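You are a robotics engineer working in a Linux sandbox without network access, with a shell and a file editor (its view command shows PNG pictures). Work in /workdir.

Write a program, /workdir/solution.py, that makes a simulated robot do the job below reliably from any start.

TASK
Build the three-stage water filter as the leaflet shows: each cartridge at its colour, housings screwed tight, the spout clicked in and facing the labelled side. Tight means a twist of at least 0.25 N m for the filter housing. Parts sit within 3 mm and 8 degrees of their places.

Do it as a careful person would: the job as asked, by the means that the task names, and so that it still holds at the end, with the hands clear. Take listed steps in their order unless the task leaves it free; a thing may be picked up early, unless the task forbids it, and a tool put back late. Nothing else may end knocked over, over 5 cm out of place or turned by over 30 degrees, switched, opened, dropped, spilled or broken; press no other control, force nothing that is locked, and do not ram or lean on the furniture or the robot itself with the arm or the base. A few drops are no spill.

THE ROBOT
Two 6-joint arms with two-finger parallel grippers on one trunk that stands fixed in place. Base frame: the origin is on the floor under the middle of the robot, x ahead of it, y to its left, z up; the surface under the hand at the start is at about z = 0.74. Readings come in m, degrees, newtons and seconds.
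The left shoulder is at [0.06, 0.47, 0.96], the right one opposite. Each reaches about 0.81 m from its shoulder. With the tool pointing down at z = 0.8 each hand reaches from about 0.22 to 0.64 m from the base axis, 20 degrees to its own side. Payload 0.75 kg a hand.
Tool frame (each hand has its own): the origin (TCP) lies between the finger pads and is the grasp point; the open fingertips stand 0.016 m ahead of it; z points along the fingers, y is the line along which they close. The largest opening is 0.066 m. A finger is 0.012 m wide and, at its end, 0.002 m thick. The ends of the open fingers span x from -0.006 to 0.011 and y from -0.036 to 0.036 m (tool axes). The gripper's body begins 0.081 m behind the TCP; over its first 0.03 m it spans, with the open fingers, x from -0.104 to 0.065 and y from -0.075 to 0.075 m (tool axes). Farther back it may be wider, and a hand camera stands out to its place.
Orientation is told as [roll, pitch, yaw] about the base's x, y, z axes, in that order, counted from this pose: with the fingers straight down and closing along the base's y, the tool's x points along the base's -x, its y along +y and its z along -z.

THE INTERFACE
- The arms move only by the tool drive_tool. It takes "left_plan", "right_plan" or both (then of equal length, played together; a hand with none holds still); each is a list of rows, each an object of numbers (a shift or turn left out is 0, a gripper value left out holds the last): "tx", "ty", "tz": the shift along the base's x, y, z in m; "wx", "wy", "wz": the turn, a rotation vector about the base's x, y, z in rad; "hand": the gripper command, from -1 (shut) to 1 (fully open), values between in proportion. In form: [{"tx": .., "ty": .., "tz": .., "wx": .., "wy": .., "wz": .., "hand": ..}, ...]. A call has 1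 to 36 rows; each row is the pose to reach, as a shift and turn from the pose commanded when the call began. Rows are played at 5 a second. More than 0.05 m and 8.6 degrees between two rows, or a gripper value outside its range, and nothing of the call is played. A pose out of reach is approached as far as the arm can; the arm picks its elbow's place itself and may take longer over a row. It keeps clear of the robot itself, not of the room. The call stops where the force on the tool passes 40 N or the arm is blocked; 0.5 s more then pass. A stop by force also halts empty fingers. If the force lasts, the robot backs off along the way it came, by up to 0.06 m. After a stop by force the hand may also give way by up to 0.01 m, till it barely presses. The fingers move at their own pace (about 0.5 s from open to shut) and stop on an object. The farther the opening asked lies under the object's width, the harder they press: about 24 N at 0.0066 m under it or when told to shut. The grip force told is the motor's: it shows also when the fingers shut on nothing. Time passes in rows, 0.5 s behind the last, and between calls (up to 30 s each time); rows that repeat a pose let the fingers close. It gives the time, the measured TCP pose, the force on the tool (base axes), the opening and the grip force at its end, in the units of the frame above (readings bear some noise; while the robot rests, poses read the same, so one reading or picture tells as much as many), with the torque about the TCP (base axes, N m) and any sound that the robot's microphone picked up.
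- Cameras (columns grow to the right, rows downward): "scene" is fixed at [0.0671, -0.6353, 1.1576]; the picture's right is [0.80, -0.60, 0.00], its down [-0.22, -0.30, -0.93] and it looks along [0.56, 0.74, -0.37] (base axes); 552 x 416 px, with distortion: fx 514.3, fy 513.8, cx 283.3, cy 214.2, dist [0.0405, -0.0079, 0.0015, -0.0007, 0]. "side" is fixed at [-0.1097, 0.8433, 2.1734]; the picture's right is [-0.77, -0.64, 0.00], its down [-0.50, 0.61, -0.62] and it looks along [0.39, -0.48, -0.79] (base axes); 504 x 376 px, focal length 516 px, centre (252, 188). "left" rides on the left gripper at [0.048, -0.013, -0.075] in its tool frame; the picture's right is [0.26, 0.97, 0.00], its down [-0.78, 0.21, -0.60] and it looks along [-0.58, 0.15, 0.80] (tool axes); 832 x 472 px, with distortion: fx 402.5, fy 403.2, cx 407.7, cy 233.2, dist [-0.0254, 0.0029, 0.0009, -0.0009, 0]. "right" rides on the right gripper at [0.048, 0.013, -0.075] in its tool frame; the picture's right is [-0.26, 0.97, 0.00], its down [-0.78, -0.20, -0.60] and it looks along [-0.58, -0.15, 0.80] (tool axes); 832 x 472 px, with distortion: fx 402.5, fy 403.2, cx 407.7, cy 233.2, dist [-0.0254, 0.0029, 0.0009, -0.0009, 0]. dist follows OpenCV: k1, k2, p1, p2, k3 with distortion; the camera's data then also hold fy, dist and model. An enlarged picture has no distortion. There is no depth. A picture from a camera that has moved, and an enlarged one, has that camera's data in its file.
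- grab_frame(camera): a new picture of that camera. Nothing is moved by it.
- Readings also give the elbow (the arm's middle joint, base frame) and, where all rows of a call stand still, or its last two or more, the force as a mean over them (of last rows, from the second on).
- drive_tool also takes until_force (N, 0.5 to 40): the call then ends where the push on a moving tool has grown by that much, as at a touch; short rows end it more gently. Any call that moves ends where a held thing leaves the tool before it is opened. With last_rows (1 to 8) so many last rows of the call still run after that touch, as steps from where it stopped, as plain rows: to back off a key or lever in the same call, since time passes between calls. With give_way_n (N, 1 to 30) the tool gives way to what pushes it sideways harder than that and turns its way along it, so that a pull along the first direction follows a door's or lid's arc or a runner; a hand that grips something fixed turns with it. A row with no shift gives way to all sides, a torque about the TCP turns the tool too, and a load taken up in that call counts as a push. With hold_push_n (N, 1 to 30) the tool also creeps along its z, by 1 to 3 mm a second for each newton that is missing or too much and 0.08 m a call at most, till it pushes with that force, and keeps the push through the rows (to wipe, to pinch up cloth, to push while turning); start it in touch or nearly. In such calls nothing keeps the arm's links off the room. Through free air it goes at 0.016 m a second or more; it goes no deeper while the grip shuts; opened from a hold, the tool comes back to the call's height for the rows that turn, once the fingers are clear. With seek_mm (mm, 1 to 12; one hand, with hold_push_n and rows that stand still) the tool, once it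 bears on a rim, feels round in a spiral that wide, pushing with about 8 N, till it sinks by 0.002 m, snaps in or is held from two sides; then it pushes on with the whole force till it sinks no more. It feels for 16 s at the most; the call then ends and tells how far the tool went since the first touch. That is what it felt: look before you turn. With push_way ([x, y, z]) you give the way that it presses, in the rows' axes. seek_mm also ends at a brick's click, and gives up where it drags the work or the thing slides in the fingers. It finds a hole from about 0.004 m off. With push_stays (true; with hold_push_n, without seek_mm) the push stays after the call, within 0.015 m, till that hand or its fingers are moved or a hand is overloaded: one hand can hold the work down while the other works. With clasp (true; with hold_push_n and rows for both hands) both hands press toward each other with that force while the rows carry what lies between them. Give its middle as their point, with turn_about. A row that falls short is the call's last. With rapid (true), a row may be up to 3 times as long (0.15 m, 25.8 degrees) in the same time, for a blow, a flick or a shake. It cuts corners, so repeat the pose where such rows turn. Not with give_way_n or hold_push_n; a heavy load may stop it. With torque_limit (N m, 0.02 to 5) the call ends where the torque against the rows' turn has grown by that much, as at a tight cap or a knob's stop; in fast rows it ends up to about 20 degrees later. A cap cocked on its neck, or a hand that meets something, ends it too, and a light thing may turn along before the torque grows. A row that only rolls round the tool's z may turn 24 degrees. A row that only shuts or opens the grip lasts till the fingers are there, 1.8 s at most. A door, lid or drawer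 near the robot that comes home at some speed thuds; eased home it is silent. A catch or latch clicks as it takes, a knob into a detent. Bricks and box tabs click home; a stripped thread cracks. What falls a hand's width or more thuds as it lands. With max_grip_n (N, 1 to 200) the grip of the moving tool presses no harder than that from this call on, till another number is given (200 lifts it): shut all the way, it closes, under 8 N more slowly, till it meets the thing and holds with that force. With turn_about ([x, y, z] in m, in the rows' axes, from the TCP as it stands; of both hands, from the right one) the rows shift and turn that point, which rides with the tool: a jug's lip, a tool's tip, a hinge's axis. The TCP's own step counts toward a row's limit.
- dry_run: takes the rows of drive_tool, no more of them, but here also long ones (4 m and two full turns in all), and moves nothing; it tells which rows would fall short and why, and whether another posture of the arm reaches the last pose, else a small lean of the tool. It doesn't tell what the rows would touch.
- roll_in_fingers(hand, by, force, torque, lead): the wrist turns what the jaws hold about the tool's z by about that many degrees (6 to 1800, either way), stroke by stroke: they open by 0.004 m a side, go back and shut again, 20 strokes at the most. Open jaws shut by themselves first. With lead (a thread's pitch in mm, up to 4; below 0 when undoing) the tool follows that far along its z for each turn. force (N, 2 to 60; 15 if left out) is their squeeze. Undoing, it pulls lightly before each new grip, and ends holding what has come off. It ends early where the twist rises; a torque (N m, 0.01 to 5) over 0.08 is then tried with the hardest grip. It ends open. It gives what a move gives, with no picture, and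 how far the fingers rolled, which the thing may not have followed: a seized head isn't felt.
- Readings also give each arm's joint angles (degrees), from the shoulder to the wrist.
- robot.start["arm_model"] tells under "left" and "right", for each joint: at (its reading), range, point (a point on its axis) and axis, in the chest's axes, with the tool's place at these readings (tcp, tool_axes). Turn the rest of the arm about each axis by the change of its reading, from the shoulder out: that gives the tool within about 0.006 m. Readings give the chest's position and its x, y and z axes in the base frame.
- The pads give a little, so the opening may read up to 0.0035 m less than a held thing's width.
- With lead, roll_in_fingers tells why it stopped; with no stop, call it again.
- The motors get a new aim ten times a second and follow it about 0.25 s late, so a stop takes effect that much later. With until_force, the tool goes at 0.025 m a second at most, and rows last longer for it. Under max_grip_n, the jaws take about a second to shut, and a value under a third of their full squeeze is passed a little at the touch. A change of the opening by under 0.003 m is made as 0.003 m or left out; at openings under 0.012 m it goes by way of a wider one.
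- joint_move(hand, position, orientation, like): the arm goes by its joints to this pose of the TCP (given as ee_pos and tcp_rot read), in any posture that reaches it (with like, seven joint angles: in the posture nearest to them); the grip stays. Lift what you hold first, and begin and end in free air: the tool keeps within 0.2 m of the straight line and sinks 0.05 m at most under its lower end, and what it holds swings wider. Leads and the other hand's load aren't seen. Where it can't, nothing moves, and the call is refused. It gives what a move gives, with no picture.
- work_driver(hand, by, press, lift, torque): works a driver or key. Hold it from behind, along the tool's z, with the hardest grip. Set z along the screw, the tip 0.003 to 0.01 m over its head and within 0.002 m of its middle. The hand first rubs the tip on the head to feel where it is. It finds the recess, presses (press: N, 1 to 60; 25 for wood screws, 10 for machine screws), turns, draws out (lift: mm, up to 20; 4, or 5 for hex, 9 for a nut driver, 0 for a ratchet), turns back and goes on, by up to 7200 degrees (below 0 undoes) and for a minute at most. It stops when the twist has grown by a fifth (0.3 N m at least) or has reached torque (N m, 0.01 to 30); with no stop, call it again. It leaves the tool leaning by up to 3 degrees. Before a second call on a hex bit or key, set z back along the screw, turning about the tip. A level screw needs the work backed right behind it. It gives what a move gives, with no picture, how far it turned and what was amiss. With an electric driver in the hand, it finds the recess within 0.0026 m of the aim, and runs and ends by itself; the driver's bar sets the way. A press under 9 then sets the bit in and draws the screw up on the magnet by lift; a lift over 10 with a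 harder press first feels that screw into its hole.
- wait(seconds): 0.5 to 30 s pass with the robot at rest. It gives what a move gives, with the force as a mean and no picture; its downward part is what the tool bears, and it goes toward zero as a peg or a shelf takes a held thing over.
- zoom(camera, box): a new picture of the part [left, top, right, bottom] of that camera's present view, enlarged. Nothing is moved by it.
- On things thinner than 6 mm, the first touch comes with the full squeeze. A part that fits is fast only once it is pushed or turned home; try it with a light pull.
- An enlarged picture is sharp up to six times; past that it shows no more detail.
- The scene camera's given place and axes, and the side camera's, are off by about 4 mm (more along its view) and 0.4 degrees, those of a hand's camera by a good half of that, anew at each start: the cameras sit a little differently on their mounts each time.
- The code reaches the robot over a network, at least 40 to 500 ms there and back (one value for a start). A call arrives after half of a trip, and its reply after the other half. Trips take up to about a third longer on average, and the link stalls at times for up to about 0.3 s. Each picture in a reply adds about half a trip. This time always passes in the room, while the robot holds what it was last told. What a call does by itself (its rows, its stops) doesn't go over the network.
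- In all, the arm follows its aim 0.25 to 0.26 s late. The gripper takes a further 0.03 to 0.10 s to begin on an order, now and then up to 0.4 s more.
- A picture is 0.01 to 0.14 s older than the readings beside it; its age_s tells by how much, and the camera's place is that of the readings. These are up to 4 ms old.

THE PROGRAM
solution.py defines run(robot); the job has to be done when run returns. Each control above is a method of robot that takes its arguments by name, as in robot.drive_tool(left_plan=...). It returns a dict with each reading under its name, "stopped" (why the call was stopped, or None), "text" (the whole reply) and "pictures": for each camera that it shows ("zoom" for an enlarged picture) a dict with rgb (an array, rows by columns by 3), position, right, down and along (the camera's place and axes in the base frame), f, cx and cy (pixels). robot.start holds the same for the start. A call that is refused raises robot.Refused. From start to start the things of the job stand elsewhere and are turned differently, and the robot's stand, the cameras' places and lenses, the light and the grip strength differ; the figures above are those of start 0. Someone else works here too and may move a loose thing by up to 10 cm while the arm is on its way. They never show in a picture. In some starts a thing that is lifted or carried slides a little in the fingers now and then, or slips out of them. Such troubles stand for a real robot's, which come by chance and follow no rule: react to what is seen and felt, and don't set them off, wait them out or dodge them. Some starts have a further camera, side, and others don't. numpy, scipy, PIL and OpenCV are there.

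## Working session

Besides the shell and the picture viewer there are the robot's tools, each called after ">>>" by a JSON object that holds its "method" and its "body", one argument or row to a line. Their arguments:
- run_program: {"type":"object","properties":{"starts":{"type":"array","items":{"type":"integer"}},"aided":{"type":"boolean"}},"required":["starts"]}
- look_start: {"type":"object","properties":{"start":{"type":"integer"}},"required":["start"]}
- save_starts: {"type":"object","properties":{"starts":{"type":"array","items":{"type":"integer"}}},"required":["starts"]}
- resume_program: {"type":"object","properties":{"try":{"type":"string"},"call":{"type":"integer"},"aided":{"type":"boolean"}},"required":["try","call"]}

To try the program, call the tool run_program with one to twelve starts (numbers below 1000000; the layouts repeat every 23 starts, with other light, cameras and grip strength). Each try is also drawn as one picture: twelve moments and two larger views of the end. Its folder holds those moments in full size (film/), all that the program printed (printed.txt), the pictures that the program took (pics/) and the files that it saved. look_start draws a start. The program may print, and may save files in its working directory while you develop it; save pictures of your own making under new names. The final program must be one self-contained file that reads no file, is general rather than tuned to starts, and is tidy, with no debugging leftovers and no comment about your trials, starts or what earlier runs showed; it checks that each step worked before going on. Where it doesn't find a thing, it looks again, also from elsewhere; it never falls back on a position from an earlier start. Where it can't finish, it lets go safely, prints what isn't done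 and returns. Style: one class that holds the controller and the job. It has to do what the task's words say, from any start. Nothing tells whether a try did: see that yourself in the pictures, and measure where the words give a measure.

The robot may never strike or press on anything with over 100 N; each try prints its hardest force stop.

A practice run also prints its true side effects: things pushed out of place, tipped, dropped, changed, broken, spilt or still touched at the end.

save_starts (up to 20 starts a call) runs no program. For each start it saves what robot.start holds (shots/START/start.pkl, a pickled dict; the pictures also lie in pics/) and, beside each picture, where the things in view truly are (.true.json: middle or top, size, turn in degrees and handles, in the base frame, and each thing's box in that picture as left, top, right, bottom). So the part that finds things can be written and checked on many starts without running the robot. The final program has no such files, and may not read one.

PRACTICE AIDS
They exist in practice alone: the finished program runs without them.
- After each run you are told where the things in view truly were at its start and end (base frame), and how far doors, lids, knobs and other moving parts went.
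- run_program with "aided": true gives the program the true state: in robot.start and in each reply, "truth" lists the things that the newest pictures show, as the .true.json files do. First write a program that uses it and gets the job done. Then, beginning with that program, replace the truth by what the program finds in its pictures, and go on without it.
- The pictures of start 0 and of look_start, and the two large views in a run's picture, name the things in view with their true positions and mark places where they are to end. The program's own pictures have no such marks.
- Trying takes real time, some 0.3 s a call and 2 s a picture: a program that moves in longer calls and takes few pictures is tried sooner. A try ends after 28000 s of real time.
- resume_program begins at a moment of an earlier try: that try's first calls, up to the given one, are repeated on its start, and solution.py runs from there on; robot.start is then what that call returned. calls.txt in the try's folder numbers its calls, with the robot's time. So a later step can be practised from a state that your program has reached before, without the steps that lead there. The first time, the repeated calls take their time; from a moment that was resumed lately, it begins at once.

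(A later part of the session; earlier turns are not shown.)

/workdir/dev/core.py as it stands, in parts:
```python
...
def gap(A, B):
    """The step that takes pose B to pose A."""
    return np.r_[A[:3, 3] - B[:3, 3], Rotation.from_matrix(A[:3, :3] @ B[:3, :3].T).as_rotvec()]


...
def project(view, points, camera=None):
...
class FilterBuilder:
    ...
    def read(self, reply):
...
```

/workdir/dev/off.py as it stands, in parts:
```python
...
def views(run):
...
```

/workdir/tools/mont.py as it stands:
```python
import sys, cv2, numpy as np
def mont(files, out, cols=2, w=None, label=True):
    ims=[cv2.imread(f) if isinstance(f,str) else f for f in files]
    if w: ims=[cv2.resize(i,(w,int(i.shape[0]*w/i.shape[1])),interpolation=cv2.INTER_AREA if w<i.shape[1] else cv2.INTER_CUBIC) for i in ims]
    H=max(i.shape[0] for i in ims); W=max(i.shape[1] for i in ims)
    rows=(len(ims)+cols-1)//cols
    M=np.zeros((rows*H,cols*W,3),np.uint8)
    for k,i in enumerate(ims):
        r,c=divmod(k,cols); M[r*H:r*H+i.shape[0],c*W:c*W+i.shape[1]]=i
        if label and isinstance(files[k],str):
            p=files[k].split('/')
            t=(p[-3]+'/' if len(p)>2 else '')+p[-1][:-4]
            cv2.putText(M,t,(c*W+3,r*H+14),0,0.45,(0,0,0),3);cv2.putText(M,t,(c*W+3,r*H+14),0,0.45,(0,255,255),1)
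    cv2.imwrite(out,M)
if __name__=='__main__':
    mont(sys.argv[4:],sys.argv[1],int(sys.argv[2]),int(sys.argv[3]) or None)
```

```bash
cd /workdir; cp dev/core.py dev/core_v1.py; mkdir -p src; cat > src/10_geometry.py <<'E'
"""Builds the three-stage water filter.

The hand cameras calibrate both arms on the holes in the base's necks. The base is slid within reach, and each part
is found by its outline, gripped, measured again in the fingers, put on and checked. Lengths are in metres.
"""
from types import SimpleNamespace as Record

import cv2
import numpy as np
from scipy import ndimage
from scipy.spatial import cKDTree
from scipy.spatial.transform import Rotation

MM, DEG = 0.001, np.pi / 180
X, Y, Z = 0, 1, 2
UP = np.array([0.0, 0.0, 1.0])
TABLE = 0.74
inverse = np.linalg.inv


# Poses are 4 x 4 matrices; most functions also take stacks of them.

def rot(axis, angle):
    R = np.zeros(np.shape(angle) + (3, 3))
    i, j = (axis + 1) % 3, (axis + 2) % 3
    R[..., axis, axis] = 1
    R[..., i, i] = R[..., j, j] = np.cos(angle)
    R[..., j, i], R[..., i, j] = np.sin(angle), -np.sin(angle)
    return R


def turn(vector):
    return Rotation.from_rotvec(vector).as_matrix()


def xyz(x, y, z):
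    return np.stack(np.broadcast_arrays(x, y, z), -1).astype(float)


def pose(axes=np.eye(3), place=(0, 0, 0)):
    T = np.zeros(np.broadcast_shapes(np.shape(axes)[:-2], np.shape(place)[:-1]) + (4, 4))
    T[..., :3, :3], T[..., :3, 3], T[..., 3, 3] = axes, place, 1
    return T


def flat_pose(place):
    """The pose on the table for x, y and yaw."""
    x, y, yaw = np.moveaxis(np.asarray(place), -1, 0)
    return pose(rot(Z, yaw), xyz(x, y, TABLE))


def flat_place(T):
    return np.r_[T[:2, 3], bearing(T[:, X])]


def apply(T, points):
    if np.ndim(points) == 1:
        return T[..., :3, :3] @ points + T[..., :3, 3]
    return points @ np.swapaxes(T[..., :3, :3], -1, -2) + T[..., None, :3, 3]


def moved(T, step):
    """T shifted by the step's first three numbers and turned about its own origin by any further ones."""
    step = np.asarray(step, float)
    axes = turn(step[..., 3:]) @ T[..., :3, :3] if step.shape[-1] > 3 else T[..., :3, :3]
    return pose(axes, T[..., :3, 3] + step[..., :3])


def gap(A, B):
    """The step that takes pose B to pose A."""
    twist = Rotation.from_matrix(A[..., :3, :3] @ np.swapaxes(B[..., :3, :3], -1, -2)).as_rotvec()
    return np.concatenate([A[..., :3, 3] - B[..., :3, 3], twist], -1)


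def norm(v):
    return np.sqrt(dot(v, v))


def dot(a, b):
    return np.einsum("...i,...i", a, b)


def unit(v):
    return v / (norm(v)[..., None] + 1e-12)


def bearing(v):
    return np.arctan2(v[..., 1], v[..., 0])


def tilt(T):
    return np.arccos(np.clip(T[..., Z, Z], -1, 1))


def wrap(angle):
    return (angle + np.pi) % (2 * np.pi) - np.pi


def circle(count):
    angles = np.arange(count) * 2 * np.pi / count
    return xyz(np.cos(angles), np.sin(angles), 0)


def linearised(function, x, step=1e-6):
    values = function(x + step * np.vstack([np.zeros(len(x)), np.eye(len(x))])).reshape(len(x) + 1, -1)
    return values[0], (values[1:] - values[0]).T / step


# Solids stand for things in tests of clearance and of lines of sight. They are given in millimetres.

def block(low, high):
    low, high = np.multiply(low, MM), np.multiply(high, MM)
    return Record(frame=pose(place=(low + high) / 2), half=(high - low) / 2, round=False)


def rod(start, end, radius, bore=None):
    start, end = np.multiply(start, MM), np.multiply(end, MM)
    along = end - start
    inner = -radius if bore is None else bore
    return Record(frame=pose(rot(Z, bearing(along)) @ rot(Y, np.arccos(unit(along)[Z])), (start + end) / 2), round=True,
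                  half=np.array([(radius - inner) / 2 * MM, (radius + inner) / 2 * MM, norm(along) / 2]))


def placed(solids, T):
    return [Record(frame=T @ solid.frame, half=solid.half, round=solid.round) for solid in solids]


def distance_to(solids, points, limit=0.08):
    """Each point's signed distance from the nearest solid, up to the limit."""
    flat = np.reshape(points, (-1, 3))
    low, high = flat.min(0), flat.max(0)
    least = np.full(len(flat), limit)
    for solid in solids:
        middle = solid.frame[:3, 3]
        if norm(middle - np.clip(middle, low, high)) < solid.half.sum() + limit:
            x, y, z = abs(solid.frame[:3, :3].T @ (flat - middle).T)
            if solid.round:
                beyond = np.array([abs(np.sqrt(x * x + y * y) - solid.half[Y]) - solid.half[X], z - solid.half[Z]])
            else:
                beyond = np.array([x, y, z]) - solid.half[:, None]
            least = np.minimum(least, norm(np.maximum(beyond, 0).T) + np.minimum(beyond.max(0), 0))
    return least.reshape(np.shape(points)[:-1])


def skin(solids):
    """Points spread over round solids."""
    return np.vstack([apply(solid.frame, circle(8) * solid.half[:2].sum() + height * UP) for solid in solids
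                      for height in np.linspace(-1, 1, int(solid.half[Z] / 0.014) + 2) * solid.half[Z]])

E
cat > src/20_arm.py <<'E'

# The arms. A posture is six joint angles, the wrist always bent the same way.

SIDE = {"left": 1, "right": -1}
OTHER = {"left": "right", "right": "left"}
UPPER_ARM, CRANK, FOREARM, HAND = 0.30585, 11.22 * DEG, 0.3, 0.1997
JOINT_RANGE = np.array([[-120, -60, 36, -150, 14, -171], [120, 66, 160, 150, 116, 171]]) * DEG
DOWN = np.diag([-1.0, 1.0, -1.0])
WIDE = 0.066
COMPLIANCE = np.array([0.37, 0.155, 0.17, 0.7, 0.5, 1.5]) * DEG
FRICTION = np.array([0.22, 0.1, 0.15, 0.17, 0.15, 0.25]) * DEG
LOAD_FRICTION = 0.53
# An arm's unknown errors: joint offsets, shift and tilt of the shoulder, shift and turn of the camera.
ERROR_SPREAD = np.r_[np.array([0.9, 0.5, 0.5, 2.5, 1.5, 2.5]) * DEG, [2 * MM] * 3, [0.3 * DEG] * 2,
                     [2.5 * MM] * 3, [0.2 * DEG] * 3]
CAMERA_MOUNT = {"left": pose(turn(np.array([-31.16, -23.97, 72.42]) * DEG), [0.0477, -0.01263, -0.0751]),
                "right": pose(turn(np.array([-25.67, -33.36, 100.77]) * DEG), [0.0477, 0.01263, -0.0751])}
# A finger's sections from its tip back: z, least and greatest x, thickness.
FINGER = np.array([[16, -4, 10, 3], [-4, -13, 14, 11], [-42, -29, 23, 30], [-81, -30, 25, 42]]) * MM
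# Balls that fill the gripper's rail, its cameras and the wrist: x, y, z, radius.
PALM = np.array([[x, y, -94, 14] for x in (-25, -4, 17) for y in range(-64, 65, 16)]
                + [[50, y, z, 18] for y in (-13, 13) for z in (-84, -104)]
                + [[x, y, z, 18] for x in (-52, -75, -98) for y in (-9, 9) for z in (-104, -126)]
                + [[0, 0, z, 40] for z in (-135, -170, -200)]) * MM


def shoulder(hand):
    return np.array([0.06, 0.47 * SIDE[hand], 0.96])


def tool_axes(heading, lean, roll=0.0):
    """The tool pointing down, its tip leant toward the heading; at roll 0 the camera is underneath."""
    return rot(Z, heading) @ rot(Y, np.pi - lean) @ rot(Z, roll)


def chain(hand, q):
    """The tool's pose, and a point on and the direction of each joint's axis."""
    q = np.moveaxis(q, -1, 0)
    waist = rot(Z, q[0])
    elbow = shoulder(hand) + (waist @ rot(Y, q[1] + CRANK))[..., Z] * UPPER_ARM
    top = np.broadcast_to(shoulder(hand), elbow.shape)
    forearm = waist @ rot(Y, q[1] + q[2]) @ rot(Z, q[3])
    wrist = elbow + forearm[..., Z] * FOREARM
    tool = forearm @ rot(Y, q[4]) @ rot(Z, q[5])
    return (pose(tool, wrist + tool[..., Z] * HAND), np.stack([top, top, elbow, wrist, wrist, wrist], -2),
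            np.stack([waist[..., Z], waist[..., Y], waist[..., Y], forearm[..., Z], forearm[..., Y], tool[..., Z]], -2))


def forward(hand, q):
    return chain(hand, q)[0]


def jacobian(hand, q, point=(0, 0, 0)):
    T, points, axes = chain(hand, q)
    return np.vstack([np.cross(axes, apply(T, point) - points).T, axes.T])


def joints_for(hand, T):
    """The posture for a tool pose; a pose out of reach gives a straight elbow, which is out of range."""
    wrist = T[..., :3, 3] - T[..., :3, Z] * HAND - shoulder(hand)
    bend = np.arccos(np.clip((dot(wrist, wrist) - UPPER_ARM ** 2 - FOREARM ** 2) / (2 * UPPER_ARM * FOREARM), -1, 1))
    upper = (np.arctan2(norm(wrist[..., :2]), wrist[..., Z])
             - np.arctan2(FOREARM * np.sin(bend), UPPER_ARM + FOREARM * np.cos(bend)))
    M = rot(Y, -upper - bend) @ rot(Z, -bearing(wrist)) @ T[..., :3, :3]
    return np.stack([bearing(wrist), upper - CRANK, bend + CRANK, bearing(M[..., Z]), tilt(M),
                     np.arctan2(M[..., Z, Y], -M[..., Z, X])], -1)


def joint_margin(q):
    return np.minimum(q - JOINT_RANGE[0], JOINT_RANGE[1] - q).min(-1)


def joint_loads(hand, q, force):
    """Torques on the joints from the links' weight and from a force on the tool."""
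    T, points, axes = chain(hand, q)
    top, elbow, wrist = np.moveaxis(points, -2, 0)[1:4]
    return sum(dot(axes, np.cross(at[..., None, :] - points, load)) * (np.arange(6) < carriers)
               for load, at, carriers in ((-7.7 * UP, 0.32 * top + 0.68 * elbow, 2),
                                          (-7.3 * UP, 0.4 * elbow + 0.6 * wrist, 3),
                                          (-7.4 * UP, apply(T, [-0.006, 0, -0.115]), 6), (force, T[..., :3, 3], 6)))


def mount(hand, errors):
    lean = rot(X, errors[..., 9]) @ rot(Y, errors[..., 10])
    return pose(lean, shoulder(hand) + errors[..., 6:9] - lean @ shoulder(hand))


def true_tool(hand, q, errors):
    return mount(hand, errors) @ forward(hand, q + errors[..., :6])


def true_camera(hand, q, errors):
    return true_tool(hand, q, errors) @ moved(CAMERA_MOUNT[hand], errors[..., 11:17])


def finger_balls(opening):
    balls = []
    for z in np.array([14, 9, 2, -7, -18, -31, -46, -64]) * MM:
        low, high, thickness = (np.interp(-z, -FINGER[:, 0], column) for column in FINGER.T[1:])
        radius = thickness / 2
        balls += [[x, side * (opening / 2 + radius), z, radius]
                  for side in (-1, 1) for x in np.linspace(low + 0.8 * radius, high - 0.8 * radius, 3)]
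    return np.array(balls)

E
cat > tmp/t1.py <<'E'
import sys; sys.path.insert(0,'/workdir/dev')
from off import *
import off
exec(open('/workdir/src/10_geometry.py').read()); exec(open('/workdir/src/20_arm.py').read())
V=views('007_start14'); W=views('013_start14'); U=views('011_start14')
ims=[]
for v in [V[55],V[57],V[59],V[64],W[64],U[274]]:
    im=v.rgb.astype(np.uint8)[...,::-1].copy()
    for side in (-1,1):
        C=np.array([[[x,side*(v.width/2+y),z] for x in (lo,hi) for y in (0,t)] for z,lo,hi,t in FINGER])
        for k in range(3):
            uv=project(v,apply(v.tool,C[k:k+2].reshape(-1,3)))
            cv2.polylines(im,[cv2.convexHull(uv.astype(np.int32))],True,[(0,255,0),(0,0,255),(255,0,0)][k],1)
    ims.append(im)
mont(ims,'/workdir/tmp/a.png',2)
E
python tmp/t1.py
```

```text
(no output)
```

View /workdir/tmp/a.png

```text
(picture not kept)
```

```bash
cd /workdir && ls && cat src/10_geometry.py src/20_arm.py
```

```text
dev
pics
runs
shots
solution.py
src
start0
tmp
tools
"""Builds the three-stage water filter.

The hand cameras calibrate both arms on the holes in the base's necks. The base is slid within reach, and each part
is found by its outline, gripped, measured again in the fingers, put on and checked. Lengths are in metres.
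"""
from types import SimpleNamespace as Record

import cv2
import numpy as np
from scipy import ndimage
from scipy.spatial import cKDTree
from scipy.spatial.transform import Rotation

MM, DEG = 0.001, np.pi / 180
X, Y, Z = 0, 1, 2
UP = np.array([0.0, 0.0, 1.0])
TABLE = 0.74
inverse = np.linalg.inv


# Poses are 4 x 4 matrices; most functions also take stacks of them.

def rot(axis, angle):
    R = np.zeros(np.shape(angle) + (3, 3))
    i, j = (axis + 1) % 3, (axis + 2) % 3
    R[..., axis, axis] = 1
    R[..., i, i] = R[..., j, j] = np.cos(angle)
    R[..., j, i], R[..., i, j] = np.sin(angle), -np.sin(angle)
    return R


def turn(vector):
    return Rotation.from_rotvec(vector).as_matrix()


def xyz(x, y, z):
    return np.stack(np.broadcast_arrays(x, y, z), -1).astype(float)


def pose(axes=np.eye(3), place=(0, 0, 0)):
    T = np.zeros(np.broadcast_shapes(np.shape(axes)[:-2], np.shape(place)[:-1]) + (4, 4))
    T[..., :3, :3], T[..., :3, 3], T[..., 3, 3] = axes, place, 1
    return T


def flat_pose(place):
    """The pose on the table for x, y and yaw."""
    x, y, yaw = np.moveaxis(np.asarray(place), -1, 0)
    return pose(rot(Z, yaw), xyz(x, y, TABLE))


def flat_place(T):
    return np.r_[T[:2, 3], bearing(T[:, X])]


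def apply(T, points):
    if np.ndim(points) == 1:
        return T[..., :3, :3] @ points + T[..., :3, 3]
    return points @ np.swapaxes(T[..., :3, :3], -1, -2) + T[..., None, :3, 3]


def moved(T, step):
    """T shifted by the step's first three numbers and turned about its own origin by any further ones."""
    step = np.asarray(step, float)
    axes = turn(step[..., 3:]) @ T[..., :3, :3] if step.shape[-1] > 3 else T[..., :3, :3]
    return pose(axes, T[..., :3, 3] + step[..., :3])


def gap(A, B):
    """The step that takes pose B to pose A."""
    twist = Rotation.from_matrix(A[..., :3, :3] @ np.swapaxes(B[..., :3, :3], -1, -2)).as_rotvec()
    return np.concatenate([A[..., :3, 3] - B[..., :3, 3], twist], -1)


def norm(v):
    return np.sqrt(dot(v, v))


def dot(a, b):
    return np.einsum("...i,...i", a, b)


def unit(v):
    return v / (norm(v)[..., None] + 1e-12)


def bearing(v):
    return np.arctan2(v[..., 1], v[..., 0])


def tilt(T):
    return np.arccos(np.clip(T[..., Z, Z], -1, 1))


def wrap(angle):
    return (angle + np.pi) % (2 * np.pi) - np.pi


def circle(count):
    angles = np.arange(count) * 2 * np.pi / count
    return xyz(np.cos(angles), np.sin(angles), 0)


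def linearised(function, x, step=1e-6):
    values = function(x + step * np.vstack([np.zeros(len(x)), np.eye(len(x))])).reshape(len(x) + 1, -1)
    return values[0], (values[1:] - values[0]).T / step


# Solids stand for things in tests of clearance and of lines of sight. They are given in millimetres.

def block(low, high):
    low, high = np.multiply(low, MM), np.multiply(high, MM)
    return Record(frame=pose(place=(low + high) / 2), half=(high - low) / 2, round=False)


def rod(start, end, radius, bore=None):
    start, end = np.multiply(start, MM), np.multiply(end, MM)
    along = end - start
    inner = -radius if bore is None else bore
    return Record(frame=pose(rot(Z, bearing(along)) @ rot(Y, np.arccos(unit(along)[Z])), (start + end) / 2), round=True,
                  half=np.array([(radius - inner) / 2 * MM, (radius + inner) / 2 * MM, norm(along) / 2]))


def placed(solids, T):
    return [Record(frame=T @ solid.frame, half=solid.half, round=solid.round) for solid in solids]


def distance_to(solids, points, limit=0.08):
    """Each point's signed distance from the nearest solid, up to the limit."""
    flat = np.reshape(points, (-1, 3))
    low, high = flat.min(0), flat.max(0)
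    least = np.full(len(flat), limit)
    for solid in solids:
        middle = solid.frame[:3, 3]
        if norm(middle - np.clip(middle, low, high)) < solid.half.sum() + limit:
            x, y, z = abs(solid.frame[:3, :3].T @ (flat - middle).T)
            if solid.round:
                beyond = np.array([abs(np.sqrt(x * x + y * y) - solid.half[Y]) - solid.half[X], z - solid.half[Z]])
            else:
                beyond = np.array([x, y, z]) - solid.half[:, None]
            least = np.minimum(least, norm(np.maximum(beyond, 0).T) + np.minimum(beyond.max(0), 0))
    return least.reshape(np.shape(points)[:-1])


def skin(solids):
    """Points spread over round solids."""
    return np.vstack([apply(solid.frame, circle(8) * solid.half[:2].sum() + height * UP) for solid in solids
                      for height in np.linspace(-1, 1, int(solid.half[Z] / 0.014) + 2) * solid.half[Z]])


# The arms. A posture is six joint angles, the wrist always bent the same way.

SIDE = {"left": 1, "right": -1}
OTHER = {"left": "right", "right": "left"}
UPPER_ARM, CRANK, FOREARM, HAND = 0.30585, 11.22 * DEG, 0.3, 0.1997
JOINT_RANGE = np.array([[-120, -60, 36, -150, 14, -171], [120, 66, 160, 150, 116, 171]]) * DEG
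DOWN = np.diag([-1.0, 1.0, -1.0])
WIDE = 0.066
COMPLIANCE = np.array([0.37, 0.155, 0.17, 0.7, 0.5, 1.5]) * DEG
FRICTION = np.array([0.22, 0.1, 0.15, 0.17, 0.15, 0.25]) * DEG
LOAD_FRICTION = 0.53
# An arm's unknown errors: joint offsets, shift and tilt of the shoulder, shift and turn of the camera.
ERROR_SPREAD = np.r_[np.array([0.9, 0.5, 0.5, 2.5, 1.5, 2.5]) * DEG, [2 * MM] * 3, [0.3 * DEG] * 2,
                     [2.5 * MM] * 3, [0.2 * DEG] * 3]
CAMERA_MOUNT = {"left": pose(turn(np.array([-31.16, -23.97, 72.42]) * DEG), [0.0477, -0.01263, -0.0751]),
                "right": pose(turn(np.array([-25.67, -33.36, 100.77]) * DEG), [0.0477, 0.01263, -0.0751])}
# A finger's sections from its tip back: z, least and greatest x, thickness.
FINGER = np.array([[16, -4, 10, 3], [-4, -13, 14, 11], [-42, -29, 23, 30], [-81, -30, 25, 42]]) * MM
# Balls that fill the gripper's rail, its cameras and the wrist: x, y, z, radius.
PALM = np.array([[x, y, -94, 14] for x in (-25, -4, 17) for y in range(-64, 65, 16)]
                + [[50, y, z, 18] for y in (-13, 13) for z in (-84, -104)]
                + [[x, y, z, 18] for x in (-52, -75, -98) for y in (-9, 9) for z in (-104, -126)]
                + [[0, 0, z, 40] for z in (-135, -170, -200)]) * MM


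def shoulder(hand):
    return np.array([0.06, 0.47 * SIDE[hand], 0.96])


def tool_axes(heading, lean, roll=0.0):
    """The tool pointing down, its tip leant toward the heading; at roll 0 the camera is underneath."""
    return rot(Z, heading) @ rot(Y, np.pi - lean) @ rot(Z, roll)


def chain(hand, q):
    """The tool's pose, and a point on and the direction of each joint's axis."""
    q = np.moveaxis(q, -1, 0)
    waist = rot(Z, q[0])
    elbow = shoulder(hand) + (waist @ rot(Y, q[1] + CRANK))[..., Z] * UPPER_ARM
    top = np.broadcast_to(shoulder(hand), elbow.shape)
    forearm = waist @ rot(Y, q[1] + q[2]) @ rot(Z, q[3])
    wrist = elbow + forearm[..., Z] * FOREARM
    tool = forearm @ rot(Y, q[4]) @ rot(Z, q[5])
    return (pose(tool, wrist + tool[..., Z] * HAND), np.stack([top, top, elbow, wrist, wrist, wrist], -2),
            np.stack([waist[..., Z], waist[..., Y], waist[..., Y], forearm[..., Z], forearm[..., Y], tool[..., Z]], -2))


def forward(hand, q):
    return chain(hand, q)[0]


def jacobian(hand, q, point=(0, 0, 0)):
    T, points, axes = chain(hand, q)
    return np.vstack([np.cross(axes, apply(T, point) - points).T, axes.T])


def joints_for(hand, T):
    """The posture for a tool pose; a pose out of reach gives a straight elbow, which is out of range."""
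    wrist = T[..., :3, 3] - T[..., :3, Z] * HAND - shoulder(hand)
    bend = np.arccos(np.clip((dot(wrist, wrist) - UPPER_ARM ** 2 - FOREARM ** 2) / (2 * UPPER_ARM * FOREARM), -1, 1))
    upper = (np.arctan2(norm(wrist[..., :2]), wrist[..., Z])
             - np.arctan2(FOREARM * np.sin(bend), UPPER_ARM + FOREARM * np.cos(bend)))
    M = rot(Y, -upper - bend) @ rot(Z, -bearing(wrist)) @ T[..., :3, :3]
    return np.stack([bearing(wrist), upper - CRANK, bend + CRANK, bearing(M[..., Z]), tilt(M),
                     np.arctan2(M[..., Z, Y], -M[..., Z, X])], -1)


def joint_margin(q):
    return np.minimum(q - JOINT_RANGE[0], JOINT_RANGE[1] - q).min(-1)


def joint_loads(hand, q, force):
    """Torques on the joints from the links' weight and from a force on the tool."""
    T, points, axes = chain(hand, q)
    top, elbow, wrist = np.moveaxis(points, -2, 0)[1:4]
    return sum(dot(axes, np.cross(at[..., None, :] - points, load)) * (np.arange(6) < carriers)
               for load, at, carriers in ((-7.7 * UP, 0.32 * top + 0.68 * elbow, 2),
                                          (-7.3 * UP, 0.4 * elbow + 0.6 * wrist, 3),
                                          (-7.4 * UP, apply(T, [-0.006, 0, -0.115]), 6), (force, T[..., :3, 3], 6)))


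def mount(hand, errors):
    lean = rot(X, errors[..., 9]) @ rot(Y, errors[..., 10])
    return pose(lean, shoulder(hand) + errors[..., 6:9] - lean @ shoulder(hand))


def true_tool(hand, q, errors):
    return mount(hand, errors) @ forward(hand, q + errors[..., :6])


def true_camera(hand, q, errors):
    return true_tool(hand, q, errors) @ moved(CAMERA_MOUNT[hand], errors[..., 11:17])


def finger_balls(opening):
    balls = []
    for z in np.array([14, 9, 2, -7, -18, -31, -46, -64]) * MM:
        low, high, thickness = (np.interp(-z, -FINGER[:, 0], column) for column in FINGER.T[1:])
        radius = thickness / 2
        balls += [[x, side * (opening / 2 + radius), z, radius]
                  for side in (-1, 1) for x in np.linspace(low + 0.8 * radius, high - 0.8 * radius, 3)]
    return np.array(balls)
```

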